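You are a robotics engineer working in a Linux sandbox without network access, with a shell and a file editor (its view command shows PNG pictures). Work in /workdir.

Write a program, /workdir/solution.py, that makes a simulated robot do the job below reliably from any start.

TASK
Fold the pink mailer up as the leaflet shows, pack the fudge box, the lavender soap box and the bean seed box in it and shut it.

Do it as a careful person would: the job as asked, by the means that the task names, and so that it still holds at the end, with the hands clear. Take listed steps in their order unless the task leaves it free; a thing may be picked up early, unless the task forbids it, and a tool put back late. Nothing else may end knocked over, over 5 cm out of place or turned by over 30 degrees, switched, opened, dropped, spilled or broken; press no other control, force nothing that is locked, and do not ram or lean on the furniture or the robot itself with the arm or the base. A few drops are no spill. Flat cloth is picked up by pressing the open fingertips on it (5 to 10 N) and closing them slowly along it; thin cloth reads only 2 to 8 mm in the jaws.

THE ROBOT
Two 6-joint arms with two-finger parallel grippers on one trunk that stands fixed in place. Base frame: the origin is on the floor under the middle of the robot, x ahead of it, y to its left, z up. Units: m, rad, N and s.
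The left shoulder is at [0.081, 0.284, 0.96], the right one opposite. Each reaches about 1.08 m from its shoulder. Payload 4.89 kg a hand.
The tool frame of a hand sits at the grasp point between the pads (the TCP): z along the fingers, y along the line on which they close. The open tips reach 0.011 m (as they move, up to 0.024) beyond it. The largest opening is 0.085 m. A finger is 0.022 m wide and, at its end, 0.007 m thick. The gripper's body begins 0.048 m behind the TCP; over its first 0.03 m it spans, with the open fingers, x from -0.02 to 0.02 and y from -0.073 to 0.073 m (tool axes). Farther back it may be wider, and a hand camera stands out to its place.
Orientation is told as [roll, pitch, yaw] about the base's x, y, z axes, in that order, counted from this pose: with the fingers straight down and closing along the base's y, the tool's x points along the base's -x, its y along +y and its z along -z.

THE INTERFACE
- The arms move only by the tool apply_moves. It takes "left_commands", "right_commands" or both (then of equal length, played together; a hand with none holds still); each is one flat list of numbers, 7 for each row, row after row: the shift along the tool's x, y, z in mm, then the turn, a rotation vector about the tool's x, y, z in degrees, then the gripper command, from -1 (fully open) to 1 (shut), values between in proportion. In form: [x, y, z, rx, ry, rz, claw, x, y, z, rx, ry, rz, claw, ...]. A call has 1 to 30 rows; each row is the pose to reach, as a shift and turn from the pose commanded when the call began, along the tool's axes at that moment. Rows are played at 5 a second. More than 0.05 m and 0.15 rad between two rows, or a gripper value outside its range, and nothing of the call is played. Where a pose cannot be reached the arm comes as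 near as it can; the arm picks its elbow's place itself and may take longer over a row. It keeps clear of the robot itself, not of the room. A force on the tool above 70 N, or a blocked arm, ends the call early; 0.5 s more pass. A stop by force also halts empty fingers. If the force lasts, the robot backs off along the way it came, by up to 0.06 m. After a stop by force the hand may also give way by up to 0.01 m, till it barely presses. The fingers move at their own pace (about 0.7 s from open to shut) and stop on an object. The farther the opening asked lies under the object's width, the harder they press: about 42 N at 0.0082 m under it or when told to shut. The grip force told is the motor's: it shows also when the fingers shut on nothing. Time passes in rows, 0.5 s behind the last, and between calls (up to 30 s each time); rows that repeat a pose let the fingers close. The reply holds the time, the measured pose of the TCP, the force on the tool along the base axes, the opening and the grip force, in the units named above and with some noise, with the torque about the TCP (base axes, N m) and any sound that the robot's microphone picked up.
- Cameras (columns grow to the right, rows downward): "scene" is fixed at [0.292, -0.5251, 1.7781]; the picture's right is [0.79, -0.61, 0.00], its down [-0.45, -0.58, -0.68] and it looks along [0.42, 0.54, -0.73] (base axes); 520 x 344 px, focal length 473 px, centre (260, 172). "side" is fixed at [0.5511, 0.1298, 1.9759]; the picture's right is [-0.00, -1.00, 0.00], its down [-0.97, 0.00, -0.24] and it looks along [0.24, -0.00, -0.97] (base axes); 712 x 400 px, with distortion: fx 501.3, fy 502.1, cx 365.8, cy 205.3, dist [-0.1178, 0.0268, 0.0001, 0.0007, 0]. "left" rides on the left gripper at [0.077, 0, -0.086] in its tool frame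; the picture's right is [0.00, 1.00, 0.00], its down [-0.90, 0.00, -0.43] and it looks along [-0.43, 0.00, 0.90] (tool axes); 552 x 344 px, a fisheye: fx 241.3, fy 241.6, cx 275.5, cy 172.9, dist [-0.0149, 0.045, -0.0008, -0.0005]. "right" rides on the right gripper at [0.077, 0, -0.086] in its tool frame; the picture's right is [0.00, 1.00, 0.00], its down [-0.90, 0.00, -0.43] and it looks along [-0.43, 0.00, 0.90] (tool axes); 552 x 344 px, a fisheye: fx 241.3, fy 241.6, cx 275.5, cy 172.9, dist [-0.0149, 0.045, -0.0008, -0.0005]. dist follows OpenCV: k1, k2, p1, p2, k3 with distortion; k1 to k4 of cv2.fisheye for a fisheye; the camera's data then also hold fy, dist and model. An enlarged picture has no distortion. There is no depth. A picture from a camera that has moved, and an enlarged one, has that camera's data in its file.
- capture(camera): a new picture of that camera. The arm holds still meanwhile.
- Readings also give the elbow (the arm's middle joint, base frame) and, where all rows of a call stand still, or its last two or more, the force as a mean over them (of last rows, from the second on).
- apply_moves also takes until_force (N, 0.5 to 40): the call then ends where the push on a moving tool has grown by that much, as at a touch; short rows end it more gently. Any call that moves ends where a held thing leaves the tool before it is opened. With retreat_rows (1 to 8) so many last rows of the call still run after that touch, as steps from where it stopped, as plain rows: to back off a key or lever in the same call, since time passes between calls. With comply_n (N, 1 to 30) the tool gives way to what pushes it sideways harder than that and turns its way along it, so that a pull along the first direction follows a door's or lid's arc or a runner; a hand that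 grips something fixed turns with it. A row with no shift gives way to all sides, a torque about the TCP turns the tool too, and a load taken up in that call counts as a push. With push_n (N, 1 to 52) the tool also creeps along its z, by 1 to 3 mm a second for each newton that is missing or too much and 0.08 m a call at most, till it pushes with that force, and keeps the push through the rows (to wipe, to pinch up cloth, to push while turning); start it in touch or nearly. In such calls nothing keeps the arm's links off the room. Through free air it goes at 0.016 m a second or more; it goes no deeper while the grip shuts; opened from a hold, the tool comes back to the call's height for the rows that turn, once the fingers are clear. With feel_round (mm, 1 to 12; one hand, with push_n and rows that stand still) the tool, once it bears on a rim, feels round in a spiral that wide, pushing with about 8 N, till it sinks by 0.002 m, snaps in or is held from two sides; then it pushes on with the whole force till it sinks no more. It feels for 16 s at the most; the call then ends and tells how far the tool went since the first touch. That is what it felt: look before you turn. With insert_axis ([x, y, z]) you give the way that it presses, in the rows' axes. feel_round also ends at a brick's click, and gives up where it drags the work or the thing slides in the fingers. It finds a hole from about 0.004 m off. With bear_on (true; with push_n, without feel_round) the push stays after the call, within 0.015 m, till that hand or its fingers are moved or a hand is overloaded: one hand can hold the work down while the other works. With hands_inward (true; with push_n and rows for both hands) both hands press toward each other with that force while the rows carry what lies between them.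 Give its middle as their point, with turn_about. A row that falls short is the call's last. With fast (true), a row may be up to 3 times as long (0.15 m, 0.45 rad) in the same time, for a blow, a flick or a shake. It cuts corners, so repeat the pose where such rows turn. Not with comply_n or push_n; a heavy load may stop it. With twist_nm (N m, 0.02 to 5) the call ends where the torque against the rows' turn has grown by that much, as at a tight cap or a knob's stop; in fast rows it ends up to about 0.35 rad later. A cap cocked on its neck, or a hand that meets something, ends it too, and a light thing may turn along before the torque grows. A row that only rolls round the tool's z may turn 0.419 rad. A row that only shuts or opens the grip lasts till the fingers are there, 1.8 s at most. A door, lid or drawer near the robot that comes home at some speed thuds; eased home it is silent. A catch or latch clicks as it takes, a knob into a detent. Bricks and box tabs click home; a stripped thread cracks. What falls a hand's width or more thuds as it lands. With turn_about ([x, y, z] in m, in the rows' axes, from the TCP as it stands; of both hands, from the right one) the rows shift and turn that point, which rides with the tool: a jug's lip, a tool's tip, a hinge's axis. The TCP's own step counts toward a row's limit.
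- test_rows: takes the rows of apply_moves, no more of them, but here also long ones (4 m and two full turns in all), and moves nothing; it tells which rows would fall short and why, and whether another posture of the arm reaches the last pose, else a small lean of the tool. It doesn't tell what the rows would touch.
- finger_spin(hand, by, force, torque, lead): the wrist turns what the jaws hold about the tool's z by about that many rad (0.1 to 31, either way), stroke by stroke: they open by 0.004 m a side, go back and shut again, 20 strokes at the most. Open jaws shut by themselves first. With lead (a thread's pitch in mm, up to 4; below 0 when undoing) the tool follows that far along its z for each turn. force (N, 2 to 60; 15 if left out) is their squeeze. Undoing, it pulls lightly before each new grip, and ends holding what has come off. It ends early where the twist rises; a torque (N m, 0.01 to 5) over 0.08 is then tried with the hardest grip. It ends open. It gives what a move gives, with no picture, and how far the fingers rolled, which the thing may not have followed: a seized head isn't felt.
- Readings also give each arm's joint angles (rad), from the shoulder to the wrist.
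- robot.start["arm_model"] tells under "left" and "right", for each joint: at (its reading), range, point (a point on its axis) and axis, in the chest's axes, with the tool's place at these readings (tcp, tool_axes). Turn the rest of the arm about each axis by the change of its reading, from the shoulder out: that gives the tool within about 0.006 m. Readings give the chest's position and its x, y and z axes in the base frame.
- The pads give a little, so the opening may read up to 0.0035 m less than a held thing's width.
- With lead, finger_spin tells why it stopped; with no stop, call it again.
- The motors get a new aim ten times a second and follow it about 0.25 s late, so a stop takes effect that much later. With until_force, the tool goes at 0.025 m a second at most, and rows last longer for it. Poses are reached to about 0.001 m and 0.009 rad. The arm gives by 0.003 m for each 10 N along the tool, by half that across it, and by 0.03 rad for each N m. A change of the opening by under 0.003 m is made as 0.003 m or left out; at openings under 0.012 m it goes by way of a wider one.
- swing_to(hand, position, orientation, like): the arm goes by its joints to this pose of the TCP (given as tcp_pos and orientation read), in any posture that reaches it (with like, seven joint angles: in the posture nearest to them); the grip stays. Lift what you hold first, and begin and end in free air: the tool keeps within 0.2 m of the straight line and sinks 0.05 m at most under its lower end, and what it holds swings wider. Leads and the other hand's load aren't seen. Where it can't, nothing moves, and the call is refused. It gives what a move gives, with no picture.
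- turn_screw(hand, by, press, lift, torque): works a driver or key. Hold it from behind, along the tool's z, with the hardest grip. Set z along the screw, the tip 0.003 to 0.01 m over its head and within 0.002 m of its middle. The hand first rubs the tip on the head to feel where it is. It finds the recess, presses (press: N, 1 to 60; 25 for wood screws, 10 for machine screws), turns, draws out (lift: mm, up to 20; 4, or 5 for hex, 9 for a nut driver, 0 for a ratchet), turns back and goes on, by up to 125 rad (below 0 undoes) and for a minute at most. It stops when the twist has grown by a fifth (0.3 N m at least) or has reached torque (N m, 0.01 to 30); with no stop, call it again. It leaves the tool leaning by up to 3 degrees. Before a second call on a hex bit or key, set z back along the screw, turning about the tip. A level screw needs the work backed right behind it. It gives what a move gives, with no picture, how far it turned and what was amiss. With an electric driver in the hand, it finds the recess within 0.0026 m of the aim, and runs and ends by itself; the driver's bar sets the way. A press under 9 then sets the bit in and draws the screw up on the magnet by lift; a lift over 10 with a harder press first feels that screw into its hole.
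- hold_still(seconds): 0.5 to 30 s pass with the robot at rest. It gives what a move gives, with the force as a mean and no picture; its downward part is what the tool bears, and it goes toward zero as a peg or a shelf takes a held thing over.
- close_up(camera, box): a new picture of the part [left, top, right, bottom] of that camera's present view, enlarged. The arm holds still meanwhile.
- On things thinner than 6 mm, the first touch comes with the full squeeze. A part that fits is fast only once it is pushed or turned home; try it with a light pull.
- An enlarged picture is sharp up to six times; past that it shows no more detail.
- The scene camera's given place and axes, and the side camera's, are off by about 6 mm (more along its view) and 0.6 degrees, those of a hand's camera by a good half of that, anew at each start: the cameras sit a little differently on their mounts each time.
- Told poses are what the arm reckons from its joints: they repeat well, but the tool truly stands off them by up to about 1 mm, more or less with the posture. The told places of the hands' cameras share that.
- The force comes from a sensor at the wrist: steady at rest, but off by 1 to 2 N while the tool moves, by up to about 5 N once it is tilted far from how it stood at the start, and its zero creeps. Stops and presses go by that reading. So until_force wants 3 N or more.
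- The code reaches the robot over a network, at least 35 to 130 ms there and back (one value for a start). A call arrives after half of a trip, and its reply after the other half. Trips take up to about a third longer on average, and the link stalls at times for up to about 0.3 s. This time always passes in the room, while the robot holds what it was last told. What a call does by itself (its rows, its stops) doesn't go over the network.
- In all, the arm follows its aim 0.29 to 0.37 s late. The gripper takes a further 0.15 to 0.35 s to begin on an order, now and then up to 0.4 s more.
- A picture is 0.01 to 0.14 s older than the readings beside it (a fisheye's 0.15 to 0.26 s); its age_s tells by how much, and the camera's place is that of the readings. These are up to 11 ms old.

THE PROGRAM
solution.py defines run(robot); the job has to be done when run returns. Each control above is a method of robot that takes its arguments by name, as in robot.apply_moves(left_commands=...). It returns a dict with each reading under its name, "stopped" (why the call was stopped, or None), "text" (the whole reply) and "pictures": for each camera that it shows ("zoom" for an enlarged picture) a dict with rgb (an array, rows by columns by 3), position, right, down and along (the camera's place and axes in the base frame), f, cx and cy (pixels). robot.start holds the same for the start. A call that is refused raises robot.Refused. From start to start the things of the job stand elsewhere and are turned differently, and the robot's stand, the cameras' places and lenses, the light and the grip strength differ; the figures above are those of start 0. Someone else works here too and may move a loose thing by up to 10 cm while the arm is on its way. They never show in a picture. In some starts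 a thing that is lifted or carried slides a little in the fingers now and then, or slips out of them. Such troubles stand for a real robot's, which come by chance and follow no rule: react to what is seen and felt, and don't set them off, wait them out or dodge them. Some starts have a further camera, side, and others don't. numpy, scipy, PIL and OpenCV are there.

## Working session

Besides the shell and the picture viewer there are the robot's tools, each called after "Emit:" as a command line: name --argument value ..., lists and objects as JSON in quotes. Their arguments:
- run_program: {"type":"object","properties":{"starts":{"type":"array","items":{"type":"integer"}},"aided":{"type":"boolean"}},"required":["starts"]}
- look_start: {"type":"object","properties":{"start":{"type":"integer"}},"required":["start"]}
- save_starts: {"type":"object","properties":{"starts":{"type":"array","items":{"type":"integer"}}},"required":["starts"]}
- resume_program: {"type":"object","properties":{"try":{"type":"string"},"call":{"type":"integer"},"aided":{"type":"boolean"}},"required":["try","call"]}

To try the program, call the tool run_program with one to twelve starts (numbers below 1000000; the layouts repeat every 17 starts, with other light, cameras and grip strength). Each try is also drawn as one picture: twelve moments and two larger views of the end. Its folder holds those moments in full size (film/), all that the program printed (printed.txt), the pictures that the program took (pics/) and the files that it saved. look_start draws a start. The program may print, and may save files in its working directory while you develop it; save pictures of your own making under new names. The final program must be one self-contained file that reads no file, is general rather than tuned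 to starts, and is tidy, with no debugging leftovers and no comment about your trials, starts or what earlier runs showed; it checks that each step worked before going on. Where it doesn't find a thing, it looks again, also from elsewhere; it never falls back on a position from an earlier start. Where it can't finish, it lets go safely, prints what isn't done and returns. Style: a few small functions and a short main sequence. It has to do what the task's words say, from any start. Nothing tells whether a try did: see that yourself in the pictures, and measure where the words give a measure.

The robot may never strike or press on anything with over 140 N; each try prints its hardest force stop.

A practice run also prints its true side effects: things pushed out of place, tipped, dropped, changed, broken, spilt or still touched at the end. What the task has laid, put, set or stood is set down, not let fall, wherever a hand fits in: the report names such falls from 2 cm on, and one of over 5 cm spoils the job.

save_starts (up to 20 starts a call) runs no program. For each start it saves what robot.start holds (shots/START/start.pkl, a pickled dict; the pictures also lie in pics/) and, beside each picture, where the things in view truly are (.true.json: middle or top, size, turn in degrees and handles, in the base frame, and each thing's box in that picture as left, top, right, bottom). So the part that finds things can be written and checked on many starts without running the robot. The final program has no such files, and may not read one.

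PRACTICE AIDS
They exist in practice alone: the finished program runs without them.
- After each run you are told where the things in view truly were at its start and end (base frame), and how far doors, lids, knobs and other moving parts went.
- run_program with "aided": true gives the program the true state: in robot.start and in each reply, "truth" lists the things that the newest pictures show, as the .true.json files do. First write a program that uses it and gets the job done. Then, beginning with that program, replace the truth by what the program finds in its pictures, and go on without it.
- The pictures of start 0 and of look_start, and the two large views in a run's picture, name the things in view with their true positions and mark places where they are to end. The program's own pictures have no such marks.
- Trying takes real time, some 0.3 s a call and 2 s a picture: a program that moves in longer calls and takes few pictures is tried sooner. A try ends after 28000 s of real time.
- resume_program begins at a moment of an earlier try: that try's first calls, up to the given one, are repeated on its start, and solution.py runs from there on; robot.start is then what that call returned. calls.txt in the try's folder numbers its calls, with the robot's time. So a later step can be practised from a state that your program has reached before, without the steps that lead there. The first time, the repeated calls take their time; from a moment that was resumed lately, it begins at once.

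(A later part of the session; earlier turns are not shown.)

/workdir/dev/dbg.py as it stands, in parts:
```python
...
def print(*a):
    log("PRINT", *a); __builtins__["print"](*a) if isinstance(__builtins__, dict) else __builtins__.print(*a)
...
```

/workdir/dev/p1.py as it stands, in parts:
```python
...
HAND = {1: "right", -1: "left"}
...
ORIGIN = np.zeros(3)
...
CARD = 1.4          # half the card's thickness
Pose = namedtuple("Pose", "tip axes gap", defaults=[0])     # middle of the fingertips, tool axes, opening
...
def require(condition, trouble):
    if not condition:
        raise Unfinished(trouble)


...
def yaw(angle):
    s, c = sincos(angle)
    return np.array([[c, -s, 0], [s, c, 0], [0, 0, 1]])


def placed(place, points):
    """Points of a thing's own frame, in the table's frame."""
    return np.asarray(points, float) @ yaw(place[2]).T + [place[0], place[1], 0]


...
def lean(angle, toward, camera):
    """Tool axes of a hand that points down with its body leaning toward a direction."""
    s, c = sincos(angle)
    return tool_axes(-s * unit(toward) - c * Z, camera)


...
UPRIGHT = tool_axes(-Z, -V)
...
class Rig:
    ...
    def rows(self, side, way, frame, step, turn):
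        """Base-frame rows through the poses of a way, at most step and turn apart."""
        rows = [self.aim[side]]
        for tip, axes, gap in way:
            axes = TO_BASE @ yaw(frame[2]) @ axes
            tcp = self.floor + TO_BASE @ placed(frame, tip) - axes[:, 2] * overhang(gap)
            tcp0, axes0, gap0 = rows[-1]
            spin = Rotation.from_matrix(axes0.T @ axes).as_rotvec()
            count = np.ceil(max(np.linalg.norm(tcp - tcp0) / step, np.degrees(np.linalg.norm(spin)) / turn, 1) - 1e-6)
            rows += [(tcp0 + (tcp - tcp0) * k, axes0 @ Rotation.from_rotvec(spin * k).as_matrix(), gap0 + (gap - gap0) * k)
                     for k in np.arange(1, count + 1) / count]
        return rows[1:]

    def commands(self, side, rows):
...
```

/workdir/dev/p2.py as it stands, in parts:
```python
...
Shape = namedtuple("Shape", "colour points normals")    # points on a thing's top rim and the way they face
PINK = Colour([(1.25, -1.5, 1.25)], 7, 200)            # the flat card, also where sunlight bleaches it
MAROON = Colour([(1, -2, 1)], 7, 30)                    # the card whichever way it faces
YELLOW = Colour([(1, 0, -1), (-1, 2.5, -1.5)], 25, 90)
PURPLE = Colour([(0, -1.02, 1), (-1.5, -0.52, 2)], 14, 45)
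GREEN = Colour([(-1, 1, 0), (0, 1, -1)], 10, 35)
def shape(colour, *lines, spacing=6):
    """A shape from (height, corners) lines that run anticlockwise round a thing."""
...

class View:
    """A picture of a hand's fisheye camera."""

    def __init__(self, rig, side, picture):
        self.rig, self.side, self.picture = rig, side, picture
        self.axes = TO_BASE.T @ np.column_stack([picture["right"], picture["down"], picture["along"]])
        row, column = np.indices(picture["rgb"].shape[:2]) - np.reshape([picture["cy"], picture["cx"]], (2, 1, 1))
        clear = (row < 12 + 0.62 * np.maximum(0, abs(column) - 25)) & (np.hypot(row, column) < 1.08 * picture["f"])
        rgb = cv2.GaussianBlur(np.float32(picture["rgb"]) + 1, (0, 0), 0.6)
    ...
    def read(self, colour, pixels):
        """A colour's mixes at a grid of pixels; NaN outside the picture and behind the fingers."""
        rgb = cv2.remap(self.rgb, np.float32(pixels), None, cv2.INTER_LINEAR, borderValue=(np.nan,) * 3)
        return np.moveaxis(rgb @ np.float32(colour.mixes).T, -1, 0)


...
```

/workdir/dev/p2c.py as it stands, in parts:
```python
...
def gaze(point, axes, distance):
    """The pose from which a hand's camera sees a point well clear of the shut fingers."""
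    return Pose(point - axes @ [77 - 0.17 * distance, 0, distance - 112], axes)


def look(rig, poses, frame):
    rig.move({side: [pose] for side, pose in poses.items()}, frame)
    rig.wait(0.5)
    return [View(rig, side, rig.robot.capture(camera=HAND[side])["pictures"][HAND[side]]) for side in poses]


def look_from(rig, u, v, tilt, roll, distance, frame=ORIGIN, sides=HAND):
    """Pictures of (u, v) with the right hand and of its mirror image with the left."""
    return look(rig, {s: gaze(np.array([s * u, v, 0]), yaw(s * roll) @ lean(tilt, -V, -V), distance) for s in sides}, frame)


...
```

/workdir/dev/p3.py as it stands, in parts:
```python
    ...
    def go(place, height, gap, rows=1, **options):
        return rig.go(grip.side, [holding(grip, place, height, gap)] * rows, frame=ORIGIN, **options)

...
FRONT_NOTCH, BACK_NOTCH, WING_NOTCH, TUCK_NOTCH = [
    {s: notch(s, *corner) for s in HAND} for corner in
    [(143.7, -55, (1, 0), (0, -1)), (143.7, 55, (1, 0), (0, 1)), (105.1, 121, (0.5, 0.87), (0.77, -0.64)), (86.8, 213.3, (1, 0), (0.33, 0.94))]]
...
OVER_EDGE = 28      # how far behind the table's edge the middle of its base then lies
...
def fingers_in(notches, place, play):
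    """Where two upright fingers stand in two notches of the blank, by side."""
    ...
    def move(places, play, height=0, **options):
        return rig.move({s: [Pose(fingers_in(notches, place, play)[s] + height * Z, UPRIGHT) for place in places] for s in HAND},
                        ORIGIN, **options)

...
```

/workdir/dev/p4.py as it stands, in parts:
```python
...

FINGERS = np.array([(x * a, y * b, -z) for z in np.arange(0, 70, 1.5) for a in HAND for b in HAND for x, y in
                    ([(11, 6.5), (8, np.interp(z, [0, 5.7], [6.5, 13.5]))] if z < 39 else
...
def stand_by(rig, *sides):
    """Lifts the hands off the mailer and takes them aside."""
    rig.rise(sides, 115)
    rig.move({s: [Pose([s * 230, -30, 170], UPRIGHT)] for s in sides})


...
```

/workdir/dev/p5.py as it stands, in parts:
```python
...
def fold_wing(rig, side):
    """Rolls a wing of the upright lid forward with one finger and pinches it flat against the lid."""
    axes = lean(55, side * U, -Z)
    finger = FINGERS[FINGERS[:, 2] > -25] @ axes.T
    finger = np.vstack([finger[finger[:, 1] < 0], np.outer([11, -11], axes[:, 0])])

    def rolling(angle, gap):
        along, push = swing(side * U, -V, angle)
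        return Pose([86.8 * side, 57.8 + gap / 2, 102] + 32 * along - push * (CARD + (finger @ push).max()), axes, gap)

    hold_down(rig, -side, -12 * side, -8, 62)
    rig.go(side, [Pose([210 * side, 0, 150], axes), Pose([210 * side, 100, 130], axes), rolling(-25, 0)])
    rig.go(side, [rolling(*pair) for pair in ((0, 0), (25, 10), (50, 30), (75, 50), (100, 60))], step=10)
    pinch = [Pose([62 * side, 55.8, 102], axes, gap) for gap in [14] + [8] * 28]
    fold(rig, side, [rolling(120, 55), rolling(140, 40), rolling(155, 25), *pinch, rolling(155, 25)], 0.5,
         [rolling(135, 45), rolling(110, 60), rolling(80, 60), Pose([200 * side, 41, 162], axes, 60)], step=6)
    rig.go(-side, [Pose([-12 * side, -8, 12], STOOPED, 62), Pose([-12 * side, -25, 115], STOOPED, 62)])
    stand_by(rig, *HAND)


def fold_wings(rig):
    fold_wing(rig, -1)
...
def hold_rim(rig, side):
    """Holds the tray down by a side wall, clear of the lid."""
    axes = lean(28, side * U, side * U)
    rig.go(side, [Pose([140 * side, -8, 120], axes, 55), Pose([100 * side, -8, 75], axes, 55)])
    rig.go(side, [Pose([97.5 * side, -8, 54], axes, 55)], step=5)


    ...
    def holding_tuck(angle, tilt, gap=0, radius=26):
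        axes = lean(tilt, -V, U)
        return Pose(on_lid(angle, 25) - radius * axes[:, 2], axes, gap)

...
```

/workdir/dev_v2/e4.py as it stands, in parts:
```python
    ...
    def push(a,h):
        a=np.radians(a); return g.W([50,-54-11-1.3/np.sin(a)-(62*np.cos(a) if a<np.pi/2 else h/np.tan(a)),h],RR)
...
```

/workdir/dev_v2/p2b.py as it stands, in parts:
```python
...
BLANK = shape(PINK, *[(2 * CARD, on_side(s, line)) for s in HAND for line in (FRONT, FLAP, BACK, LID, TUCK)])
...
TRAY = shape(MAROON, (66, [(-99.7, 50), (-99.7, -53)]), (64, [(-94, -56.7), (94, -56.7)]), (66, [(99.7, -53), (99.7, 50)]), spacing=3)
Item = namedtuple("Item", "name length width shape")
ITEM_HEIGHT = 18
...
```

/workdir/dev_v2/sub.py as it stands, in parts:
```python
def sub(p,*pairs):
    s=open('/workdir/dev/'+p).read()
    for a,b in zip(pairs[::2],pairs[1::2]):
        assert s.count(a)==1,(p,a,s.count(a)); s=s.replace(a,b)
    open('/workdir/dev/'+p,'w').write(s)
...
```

View /workdir/my/leaf.png

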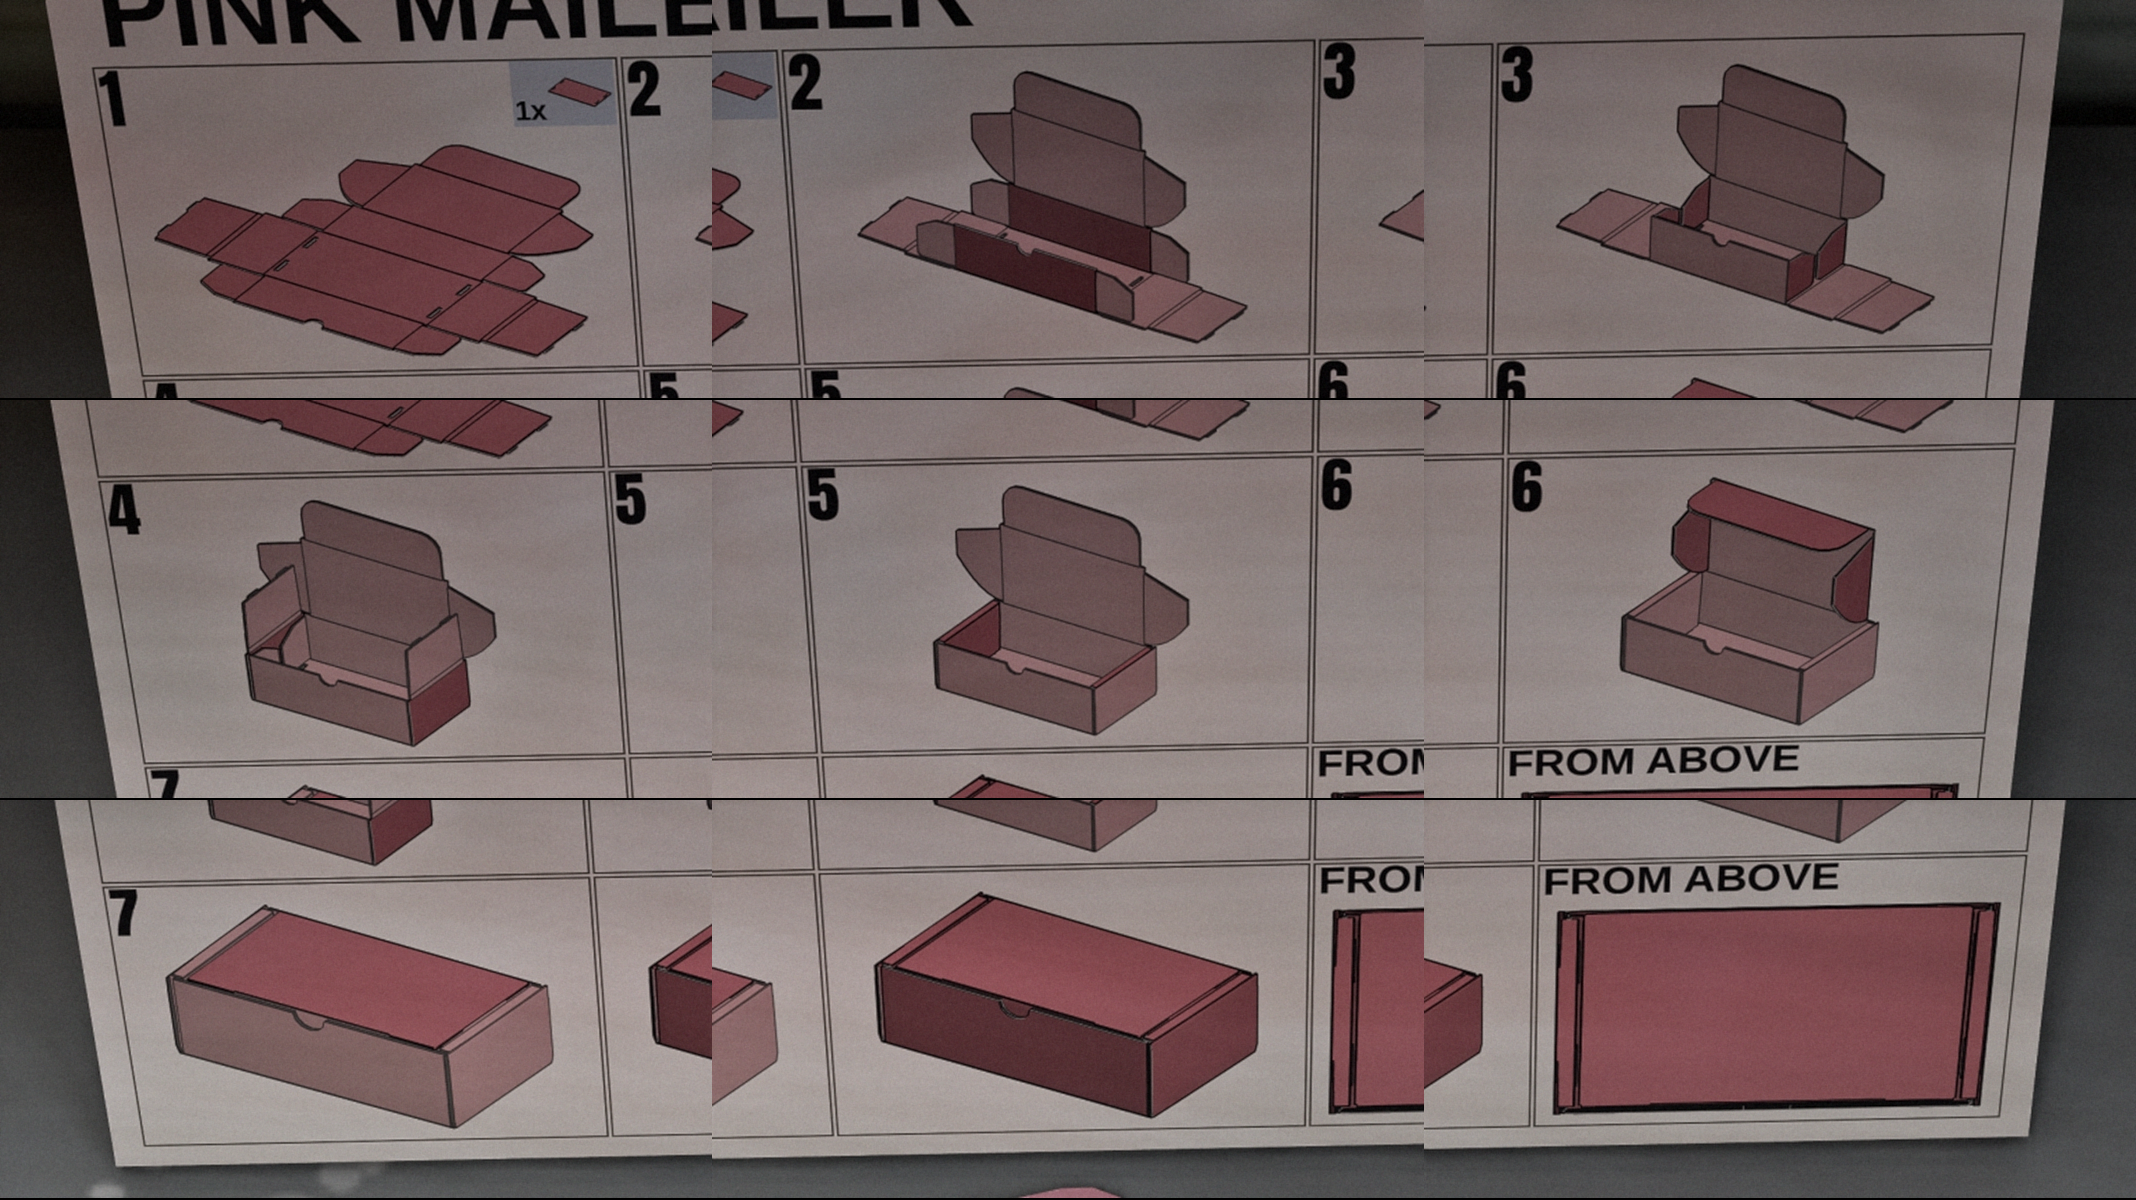

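```bash
cd /workdir; python3 - <<'E'
import glob,re,json,numpy as np
n=0
for f in sorted(glob.glob('runs/0[34]*/log.txt')):
    L=open(f).read().split('\n'); last=None; slid=False; n+=1
    for l in L:
        if l.startswith('STATE slide') or l.startswith('STATE set_back'): slid=True
        m=re.match(r'#(\d+) pic \w+ (\{.*\})',l)
        if m:
            d=json.loads(m.group(2))
            if 'pink mailer' in d:
                p=np.array(d['pink mailer'])
                if last is not None and not slid and np.linalg.norm(p[:2]-last[:2])>8: print(f,m.group(1),last,p)
                last=p; slid=False
print(n)
E
grep -h "^STATE raise_front_wall\|^STATE fold_ears\|^STATE raise_side" runs/045*/log.txt | python3 -c "
import sys,json,numpy as np
for k in ('raise_front_wall','fold_ears','raise_side'):
    pass
R={}
for l in sys.stdin:
    _,n,c,j=l.split(' ',3); s=json.loads(j); R.setdefault(n,[]).append([s['box'][0],s['box'][1]-s['edge'],s['box'][2]])
for n,v in R.items(): print(n,np.min(v,0).round(1),np.max(v,0).round(1))
"
```

```text
runs/034_start17/log.txt 66 [-148.  796.   13.] [-15. 732.   2.]
runs/034_start17/log.txt 78 [-15. 732.   2.] [-14. 648.   0.]
runs/034_start3/log.txt 78 [ -7. 796. 173.] [ 35. 779. 110.]
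runs/034_start3/log.txt 91 [ 35. 779. 110.] [ 19. 793.  78.]
runs/034_start3/log.txt 103 [ 19. 793.  78.] [ 33. 772.  77.]
runs/034_start3/log.txt 116 [ 33. 772.  77.] [-21. 734.   7.]
runs/034_start3/log.txt 140 [-15. 732.   2.] [-14. 648.   0.]
50
raise_front_wall [-23.5  23.6  -0.1] [-11.8  27.5   0.8]
fold_ears [-23.1  24.3   0.1] [-11.7  28.7   0.9]
raise_side [-23.3  26.3   0. ] [-11.9  30.7   1. ]
```

```bash
cd /workdir; cp -r dev dev_v3; cd dev; cat sub.py; tail -c 200 p1.py | cat -A | tail -4; head -4 p2.py | cat -A; awk '{ if (length($0) > 120) print FILENAME":"FNR": "length($0) }' p1.py p2.py p2b.py p2c.py p3.py p4.py p5.py
```

```text
def sub(p,*pairs):
    s=open('/workdir/dev/'+p).read()
    for a,b in zip(pairs[::2],pairs[1::2]):
        assert s.count(a)==1,(p,a,s.count(a)); s=s.replace(a,b)
    open('/workdir/dev/'+p,'w').write(s)
def between(p,a,b,new):
    s=open('/workdir/dev/'+p).read(); i=s.index(a); j=s.index(b,i) if b else len(s)
    open('/workdir/dev/'+p,'w').write(s[:i]+new+s[j:])
f z < height - 1:$
                ways[side] = [Pose([u, v, min(height, z + 60)], axes, gap), Pose([u, min(v, 1000 - height), height], axes, gap)]$
        if ways:$
            self.move(ways, ORIGIN)$
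$
# ---------------------------------------------------------------- seeing$
$
Colour = namedtuple("Colour", "mixes step cap")         # mixes of red, green and blue that all rise at its edge, and by how much$
p1.py:124: 123
p1.py:196: 128
p2.py:4: 129
p2.py:90: 122
p2b.py:5: 146
p2b.py:11: 134
p2b.py:15: 122
p2b.py:16: 140
p2c.py:25: 124
p2c.py:69: 121
p3.py:117: 144
p3.py:118: 121
p3.py:160: 129
p4.py:7: 129
p4.py:73: 121
p4.py:180: 126
p5.py:47: 122
p5.py:58: 133
p5.py:102: 132
p5.py:152: 125
```

```bash
cd /workdir/dev; for x in p1.py:124 p1.py:196 p2.py:4 p2.py:5 p2.py:90 p2b.py:5 p2b.py:11 p2b.py:15 p2b.py:16 p2c.py:25 p2c.py:69 p3.py:117 p3.py:118 p3.py:160 p4.py:7 p4.py:73 p4.py:180 p5.py:47 p5.py:58 p5.py:102 p5.py:152; do f=${x%:*}; n=${x#*:}; echo "$x $(sed -n ${n}p $f)"; done
```

```text
p1.py:124             rows += [(tcp0 + (tcp - tcp0) * k, axes0 @ Rotation.from_rotvec(spin * k).as_matrix(), gap0 + (gap - gap0) * k)
p1.py:196                 ways[side] = [Pose([u, v, min(height, z + 60)], axes, gap), Pose([u, min(v, 1000 - height), height], axes, gap)]
p2.py:4 Colour = namedtuple("Colour", "mixes step cap")         # mixes of red, green and blue that all rise at its edge, and by how much
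p2.py:5 Shape = namedtuple("Shape", "colour points normals")    # points on a thing's top rim and the way they face
p2.py:90                 cells = np.rint(placed((0, 0, angle), (thing.points + offset * thing.normals)[chosen]) / cell).astype(int)
p2b.py:5 FLAP = [(146, -55), (161, -55), (161, -51), (168.2, -51), (227.8, -48.2), (228.5, 0), (227.8, 48.2), (168.2, 51), (161, 51), (161, 55), (146, 55)]
p2b.py:11 TRAY = shape(MAROON, (66, [(-99.7, 50), (-99.7, -53)]), (64, [(-94, -56.7), (94, -56.7)]), (66, [(99.7, -53), (99.7, 50)]), spacing=3)
p2b.py:15 ITEMS = [Item(name, 2 * a, 2 * b, shape(colour, (ITEM_HEIGHT, [(-b, -a), (b, -a), (b, a), (-b, a), (-b, -a)]), spacing=3))
p2b.py:16          for name, colour, a, b in (("fudge box", YELLOW, 30, 17), ("lavender soap box", PURPLE, 28, 17), ("bean seed box", GREEN, 26, 16))]
p2c.py:25     return look(rig, {s: gaze(np.array([s * u, v, 0]), yaw(s * roll) @ lean(tilt, -V, -V), distance) for s in sides}, frame)
p2c.py:69     """Whether card is seen at a point of the mailer (u counts toward the camera's side) and not a little further out."""
p3.py:117     [(143.7, -55, (1, 0), (0, -1)), (143.7, 55, (1, 0), (0, 1)), (105.1, 121, (0.5, 0.87), (0.77, -0.64)), (86.8, 213.3, (1, 0), (0.33, 0.94))]]
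p3.py:118 CAGES = [(FRONT_NOTCH[s], far[-s]) for far in (BACK_NOTCH, TUCK_NOTCH) for s in HAND] + [(WING_NOTCH[1], WING_NOTCH[-1])]
p3.py:160         return rig.move({s: [Pose(fingers_in(notches, place, play)[s] + height * Z, UPRIGHT) for place in places] for s in HAND},
p4.py:7                      [(19.5, 13.5), (13.5, np.interp(z, [39, 47, 88], [13.5, 29, 63]))])])     # the shut fingers, from their tip
p4.py:73         return Pose([62, 54, CARD] + 195 * along - push * (CARD + 11 * along[2] + max(25 * push[2], -8 * push[2])), flat)
p4.py:180         rig.go(side, [astride(*pair) for pair in ((9, 26), (9, 22), (10, 18), (11, 14), (12, 10), (12, 6), (12, 6), (12, 6))])
p5.py:47     rig.go(side, [Pose([u * side, -8, z], lean(28, side * U, side * U), 55) for u, z in ((101, 75), (170, 130))], step=20)
p5.py:58     rig.go(1, [Pose([200, 0, 280], UPRIGHT, 60), holding_tuck(-2, 0, 60, 110), holding_tuck(-2, 0, 60, 30), holding_tuck(-2, 0, 30)])
p5.py:102     rig.go(1, [pushing(*triple) for triple in ((69, 22, 48), (73, 14, 51), (77, 7, 57), (82, 0, 68), (88, -3, 78))], step=3, turn=4)
p5.py:152     start = np.array([side * (max(abs(point[0]), 118) if outside else min(abs(point[0]), 71)), np.clip(point[1], -28, 0), 0])
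```

```bash
cd /workdir/dev; python3 - <<'E'
from sub import *
sub('p1.py',
"""            count = np.ceil(max(np.linalg.norm(tcp - tcp0) / step, np.degrees(np.linalg.norm(spin)) / turn, 1) - 1e-6)
            rows += [(tcp0 + (tcp - tcp0) * k, axes0 @ Rotation.from_rotvec(spin * k).as_matrix(), gap0 + (gap - gap0) * k)
                     for k in np.arange(1, count + 1) / count]
""",
"""            count = np.ceil(max(np.linalg.norm(tcp - tcp0) / step, np.degrees(np.linalg.norm(spin)) / turn, 1) - 1e-6)
            for k in np.arange(1, count + 1) / count:
                turned = axes0 @ Rotation.from_rotvec(spin * k).as_matrix()
                rows.append((tcp0 + (tcp - tcp0) * k, turned, gap0 + (gap - gap0) * k))
""",
"""                ways[side] = [Pose([u, v, min(height, z + 60)], axes, gap), Pose([u, min(v, 1000 - height), height], axes, gap)]
        if ways:
            self.move(ways, ORIGIN)
""",
"""                tips = [u, v, min(height, z + 60)], [u, min(v, 1000 - height), height]
                ways[side] = [Pose(tip, axes, gap) for tip in tips]
        if ways:
            self.move(ways, ORIGIN)

""")
sub('p2.py',
"# mixes of red, green and blue that all rise at its edge, and by how much","# mixes of red, green and blue that rise at its edge; by how much",
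"7, 200)            # the flat","7, 200)             # the flat",
"""                cells = np.rint(placed((0, 0, angle), (thing.points + offset * thing.normals)[chosen]) / cell).astype(int)
""",
"""                beside = placed((0, 0, angle), (thing.points + offset * thing.normals)[chosen])
                cells = np.rint(beside / cell).astype(int)
""")
sub('p2b.py',
"(228.5, 0), (227.8, 48.2)","(228.5, 0),\n        (227.8, 48.2)",
"(94, -56.7)]), (66,","(94, -56.7)]),\n             (66,",
"""ITEMS = [Item(name, 2 * a, 2 * b, shape(colour, (ITEM_HEIGHT, [(-b, -a), (b, -a), (b, a), (-b, a), (-b, -a)]), spacing=3))
         for name, colour, a, b in (("fudge box", YELLOW, 30, 17), ("lavender soap box", PURPLE, 28, 17), ("bean seed box", GREEN, 26, 16))]
""",
"""ITEMS = [Item(name, length, width, shape(colour, (ITEM_HEIGHT, rectangle(width / 2, length / 2)), spacing=3))
         for name, colour, length, width in
         [("fudge box", YELLOW, 60, 34), ("lavender soap box", PURPLE, 56, 34), ("bean seed box", GREEN, 52, 32)]]
""")
sub('p2.py',
"""class View:""",
"""def rectangle(u, v):
    return [(-u, -v), (u, -v), (u, v), (-u, v), (-u, -v)]


class View:""")
sub('p2c.py',
"""def look_from(rig, u, v, tilt, roll, distance, frame=ORIGIN, sides=HAND):""","""def look_from(rig, u, v, tilt, roll, distance, frame=ORIGIN):""",
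"""    return look(rig, {s: gaze(np.array([s * u, v, 0]), yaw(s * roll) @ lean(tilt, -V, -V), distance) for s in sides}, frame)
""",
"""    poses = {s: gaze(np.array([s * u, v, 0]), yaw(s * roll) @ lean(tilt, -V, -V), distance) for s in HAND}
    return look(rig, poses, frame)
""",
"Whether card is seen at a point of the mailer (u counts toward the camera's side) and not a little further out.",
"Whether card is seen at a point of the mailer (u counts toward the camera's side) and not further out.")
sub('p3.py',
"(0, 1)), (105.1, 121,","(0, 1)),\n     (105.1, 121,",
"""CAGES = [(FRONT_NOTCH[s], far[-s]) for far in (BACK_NOTCH, TUCK_NOTCH) for s in HAND] + [(WING_NOTCH[1], WING_NOTCH[-1])]""",
"""CAGES = [*[(FRONT_NOTCH[s], far[-s]) for far in (BACK_NOTCH, TUCK_NOTCH) for s in HAND],
         (WING_NOTCH[1], WING_NOTCH[-1])]""",
"""        return rig.move({s: [Pose(fingers_in(notches, place, play)[s] + height * Z, UPRIGHT) for place in places] for s in HAND},
                        ORIGIN, **options)
""",
"""        stands = [fingers_in(notches, place, play) for place in places]
        return rig.move({s: [Pose(tips[s] + height * Z, UPRIGHT) for tips in stands] for s in HAND}, ORIGIN, **options)
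""")
sub('p4.py',
"FINGERS = np.array(","# Points on the shut fingers, in the tool's axes from their tip.\nFINGERS = np.array(",
"""[13.5, 29, 63]))])])     # the shut fingers, from their tip""","""[13.5, 29, 63]))])])""",
"""        return Pose([62, 54, CARD] + 195 * along - push * (CARD + 11 * along[2] + max(25 * push[2], -8 * push[2])), flat)
""",
"""        finger = 11 * along[2] + max(25 * push[2], -8 * push[2])
        return Pose([62, 54, CARD] + 195 * along - push * (CARD + finger), flat)
""",
"(12, 10), (12, 6), (12, 6), (12, 6))])","(12, 10), *[(12, 6)] * 3)])",
'''    stand_by(rig, *HAND)
    return views
''','''    stand_by(rig, *HAND)
    require(thing is TRAY or abs(rig.box[1] - rig.edge - OVER_EDGE) < 12, "the mailer has left the table's edge")
    return views
''')
sub('p5.py',
"""    rig.go(side, [Pose([u * side, -8, z], lean(28, side * U, side * U), 55) for u, z in ((101, 75), (170, 130))], step=20)
""",
"""    axes = lean(28, side * U, side * U)
    rig.go(side, [Pose([101 * side, -8, 75], axes, 55), Pose([170 * side, -8, 130], axes, 55)], step=20)
""",
"""    rig.go(1, [Pose([200, 0, 280], UPRIGHT, 60), holding_tuck(-2, 0, 60, 110), holding_tuck(-2, 0, 60, 30), holding_tuck(-2, 0, 30)])
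""",
"""    rig.go(1, [Pose([200, 0, 280], UPRIGHT, 60),
               holding_tuck(-2, 0, 60, 110), holding_tuck(-2, 0, 60, 30), holding_tuck(-2, 0, 30)])
""",
"(88, -3, 78))], step=3, turn=4)","(88, -3, 78))],\n           step=3, turn=4)",
"""    start = np.array([side * (max(abs(point[0]), 118) if outside else min(abs(point[0]), 71)), np.clip(point[1], -28, 0), 0])
""",
"""    u = max(abs(point[0]), 118) if outside else min(abs(point[0]), 71)
    start = np.array([side * u, np.clip(point[1], -28, 0), 0])
""")
E
./all; cd ..; awk '{ if (length($0) > 120) print FNR": "length($0) }' solution.py; grep -n "sides=" dev/*.py | head; python3 - <<'E'
import ast,re,importlib.util,numpy as np
src=open('/workdir/solution.py').read(); t=ast.parse(src)
names=[n.name for n in ast.walk(t) if isinstance(n,(ast.FunctionDef,ast.ClassDef))]+[x.id for n in t.body if isinstance(n,ast.Assign) for tt in n.targets for x in ast.walk(tt) if isinstance(x,ast.Name)]+[a.asname or a.name for n in t.body if isinstance(n,(ast.Import,ast.ImportFrom)) for a in n.names]
print([n for n in set(names) if len(re.findall(r'\b'+n+r'\b',src))<2])
import sys; sys.path.insert(0,'/workdir'); import solution as new
old={}; exec(''.join(open('/workdir/dev_v3/'+p).read() for p in 'p1.py p2.py p2b.py p2c.py p3.py p4.py p5.py'.split()),old)
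for a,b in zip(new.ITEMS,old['ITEMS']): print(a[:3]==b[:3],np.allclose(a.shape.points,b.shape.points))
print(np.allclose(new.BLANK.points,old['BLANK'].points),np.allclose(new.TRAY.points,old['TRAY'].points),len(new.CAGES)==len(old['CAGES']))
E
```

```text
205: 121
[]
True True
True True
True True
True True True
```

```bash
cd /workdir/dev; python3 - <<'E'
from sub import *
sub('p2.py',"# mixes of red, green and blue that rise at its edge; by how much","# mixes of red, green and blue that rise at its edge; how much")
E
cd ..; grep "^STATE pack" runs/045_start63/log.txt | cut -c1-30; N=$(grep "^STATE pack" runs/045_start63/log.txt | head -1 | cut -d' ' -f3); dev/res 045_start63 $N "g = make_room(rig, ITEMS[0], placed(rig.box, TRAY.points))
for h, gap, n in ((70, 11, 1), (22, 11, 1), (0, 11, 1), (0, -10, 5), (80, -10, 1)): rig.go(g.side, [holding(g, g.frame, h, gap)] * n, frame=ORIGIN, step=10)
let_go(rig)"; tail -8 solution.py | cut -c1-200; echo $N
```

```text
STATE pack 228 {"floor": [0.0,
STATE pack 246 {"floor": [0.0,
STATE pack 269 {"floor": [0.0,
        DROP[0] = d; log("PRINT trial", d, COUNT[0]); pack(rig, item, u); take_out(rig, item, side)
def run(robot):
    rig = restore(robot, {"floor": [0.0, 0.0, 740.083394816074], "edge": 620.4727950614347, "box": [-14.032107142405481, 709.8915931026897, 0.4805639676458213], "mount": [[-4.37672570094712, 1.5938434
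    try:
        g = make_room(rig, ITEMS[0], placed(rig.box, TRAY.points))
        for h, gap, n in ((70, 11, 1), (22, 11, 1), (0, 11, 1), (0, -10, 5), (80, -10, 1)): rig.go(g.side, [holding(g, g.frame, h, gap)] * n, frame=ORIGIN, step=10)
        let_go(rig)
    except Unfinished as e: print("STOPPED", e)
228
```

Emit:
resume_program --try "045_start63" --call 228 --aided true

```text
start 63: the program ran to its end; ended at 531 s after 13 calls; force stops 0; side effects: none; picture: runs/046_start63/film.png
truly, at the start (base frame, m): pink mailer middle [0.754, -0.017, 0.741], turned -103.0 degrees; fudge box middle [0.946, 0.263, 0.749], turned -136.0 degrees; pink mailer inside top [0.758, -0.018, 0.743], turned -103.0 degrees; lavender soap box middle [0.959, -0.273, 0.749], turned -30.0 degrees; bean seed box middle [0.711, -0.418, 0.749], turned 158.0 degrees; pink mailer left front ear middle [0.699, 0.118, 0.741], turned to -0.0 degrees (shut 90.0, open 0.0); pink mailer right inner wall middle [0.709, -0.211, 0.741], turned to 0.0 degrees (shut 90.0, open 0.0); pink mailer left inner wall middle [0.799, 0.177, 0.741], turned to 0.0 degrees (shut 90.0, open 0.0); pink mailer left wall top middle [0.791, 0.144, 0.741], turned to 0.0 degrees (shut 90.0, open 0.0); pink mailer left outer wall middle [0.783, 0.11, 0.741], turned to -0.0 degrees (shut 90.0, open 0.0); pink mailer front wall middle [0.671, 0.002, 0.741], turned to 0.0 degrees (shut 90.0, open 0.0); pink mailer right wall top middle [0.717, -0.178, 0.741], turned to 0.0 degrees (shut 90.0, open 0.0); pink mailer right outer wall middle [0.725, -0.144, 0.741], turned to -0.0 degrees (shut 90.0, open 0.0); pink mailer right front ear middle [0.645, -0.114, 0.741], turned to -0.0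 degrees (shut 90.0, open 0.0); pink mailer left back ear middle [0.863, 0.08, 0.741], turned to 0.0 degrees (shut 90.0, open 0.0); pink mailer right back ear middle [0.809, -0.152, 0.741], turned to 0.0 degrees (shut 90.0, open 0.0)
truly, at the end (base frame, m): pink mailer middle [0.707, 0.014, 0.741], turned -89.0 degrees; fudge box middle [0.946, 0.263, 0.749], turned -136.0 degrees; pink mailer inside top [0.711, 0.014, 0.743], turned -89.0 degrees; lavender soap box middle [0.911, -0.321, 0.749], turned -30.0 degrees; bean seed box middle [0.711, -0.418, 0.749], turned 158.0 degrees; pink mailer left lid wing middle [0.762, 0.097, 0.862], turned to 101.5 degrees (shut 90.0, open 0.0); pink mailer right lid wing middle [0.764, -0.068, 0.862], turned to 101.0 degrees (shut 90.0, open 0.0); pink mailer right wall top middle [0.708, -0.081, 0.805], turned to 80.0 degrees (shut 90.0, open 0.0); pink mailer left wall top middle [0.705, 0.109, 0.805], turned to 81.5 degrees (shut 90.0, open 0.0); pink mailer tuck flap middle [0.788, 0.015, 0.922], turned to 61.6 degrees (shut 90.0, open 0.0); pink mailer right outer wall middle [0.708, -0.084, 0.773], turned to 89.6 degrees (shut 90.0, open 0.0); pink mailer right front ear middle [0.678, -0.081, 0.772], turned to 89.5 degrees (shut 90.0, open 0.0); pink mailer right inner wall middle [0.708, -0.077, 0.775], turned to 99.3 degrees (shut 90.0, open 0.0); pink mailer left outer wall middle [0.705, 0.113, 0.773], turned to 89.6 degrees (shut 90.0, open 0.0); pink mailer right back ear middle [0.739, -0.08, 0.772], turned to 89.5 degrees (shut 90.0, open 0.0); pink mailer left back ear middle [0.736, 0.11, 0.772], turned to 89.5 degrees (shut 90.0, open 0.0)
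truly, parts that move: pink mailer left front ear turns from 90 (shut) to 0 (open) degrees: -0 at the start, -17.2 to 152.8 on the way, 89.5 at the end; pink mailer right inner wall turns from 90 (shut) to 0 (open) degrees: 0 at the start, 0 to 109.4 on the way, 99.3 at the end; pink mailer left inner wall turns from 90 (shut) to 0 (open) degrees: 0 at the start, 0 to 107.6 on the way, 97.8 at the end; pink mailer left wall top turns from 90 (shut) to 0 (open) degrees: 0 at the start, 0 to 99.6 on the way, 81.5 at the end; pink mailer left outer wall turns from 90 (shut) to 0 (open) degrees: -0 at the start, -0 to 90.4 on the way, 89.6 at the end; pink mailer front wall turns from 90 (shut) to 0 (open) degrees: 0 at the start, -1 to 142.6 on the way, 89.6 at the end; pink mailer right wall top turns from 90 (shut) to 0 (open) degrees: 0 at the start, 0 to 91.3 on the way, 80 at the end; pink mailer right outer wall turns from 90 (shut) to 0 (open) degrees: -0 at the start, -0 to 90.4 on the way, 89.6 at the end
```

```bash
cd /workdir; grep "^#" runs/046_start63/log.txt | cut -c1-170; dev/all; grep -c "development" solution.py
```

```text
#229 look:384<find_item t=509 | l [-247.1  230.3  140.7] F[ 0.1 -0.1  0.5] | box[ 0.  -2.9  0.5] LLW=102 RLW=101 LWT=82 RWT=80 LOW=90 ROW=90 LFE=90 RFE=90 LIW=98 RIW=99 L
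#230 look:385<find_item t=510 | box[ 0.  -2.9  0.5] LLW=102 RLW=101 LWT=82 RWT=80 LOW=90 ROW=90 LFE=90 RFE=90 LIW=98 RIW=99 LBE=90 RBE=90 TF=62 L=-24 FW=90
#231 pic left {"pink mailer": [-14.0, 707.0, 1.0], "fudge box": [-263.0, 946.0, -136.0], "lavender soap box": [321.0, 911.0, -30.0], "bean seed box": [418.0, 711.0, 158.0
#232  t=512 | l [-246.7  238.4   76.3] F[ 0.2 -0.4  0.4] op45.2 | box[ 0.  -2.9  0.5] LLW=102 RLW=101 LWT=82 RWT=80 LOW=90 ROW=90 LFE=90 RFE=90 LIW=98 RIW=99 LBE=90 RBE=9
#233  t=514 | l [-246.6  237.9   27.4] F[ 0.3 -0.3  0.2] op45.2 | box[ 0.  -2.9  0.5] LLW=102 RLW=101 LWT=82 RWT=80 LOW=90 ROW=90 LFE=90 RFE=90 LIW=98 RIW=99 LBE=90 RBE=9
#234  t=515 | l [-246.8  237.9    6.2] F[-0.5  0.   0.6] op45.2 | box[ 0.  -2.9  0.5] LLW=102 RLW=101 LWT=82 RWT=80 LOW=90 ROW=90 LFE=90 RFE=90 LIW=98 RIW=99 LBE=90 RBE=9
#235  t=517 | l [-246.8  238.     6.8] F[-0.2  0.1  1. ] op34.0 | box[ 0.  -2.9  0.5] LLW=102 RLW=101 LWT=82 RWT=80 LOW=90 ROW=90 LFE=90 RFE=90 LIW=98 RIW=99 LBE=90 RBE=9
#236  t=519 | l [-246.9  238.1   86.6] F[-0.2  0.2 -1.2] op34.0 | box[ 0.  -2.9  0.5] LLW=102 RLW=101 LWT=82 RWT=80 LOW=90 ROW=90 LFE=90 RFE=90 LIW=98 RIW=99 LBE=90 RBE=9
#237 let_go:1093 t=521 | r [229.7 -30.1 170. ] F[0.5 0.2 0.5] op8.0 | box[ 0.  -2.9  0.5] LLW=102 RLW=101 LWT=82 RWT=80 LOW=90 ROW=90 LFE=90 RFE=90 LIW=98 RIW=99 LBE=90 R
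#238 let_go:1092 t=525 | l [-246.9  238.     6.7] F[-0.1 -0.3  1.8] op34.0 | box[ 0.  -2.9  0.5] LLW=102 RLW=101 LWT=82 RWT=80 LOW=90 ROW=90 LFE=90 RFE=90 LIW=98 RIW=99 L
#239 let_go:1093 t=527 | l [-247.   238.1    4.9] F[-0.1  0.   0.2] op42.0 | box[ 0.  -2.9  0.5] LLW=102 RLW=101 LWT=82 RWT=80 LOW=90 ROW=90 LFE=90 RFE=90 LIW=98 RIW=99 L
#240 rise:200<let_go t=528 | r [230.  -30.  259.9] F[ 0.2  0.  -0.1] op8.0 | box[ 0.  -2.9  0.5] LLW=102 RLW=101 LWT=82 RWT=80 LOW=90 ROW=90 LFE=90 RFE=90 LIW=98 RIW=99 L
#241 rise:200<let_go t=531 | l [-248.6   32.   259.4] F[-0.1  0.4 -0.8] op42.0 | box[ 0.  -2.9  0.5] LLW=102 RLW=101 LWT=82 RWT=80 LOW=90 ROW=90 LFE=90 RFE=90 LIW=98 RIW=
0
```

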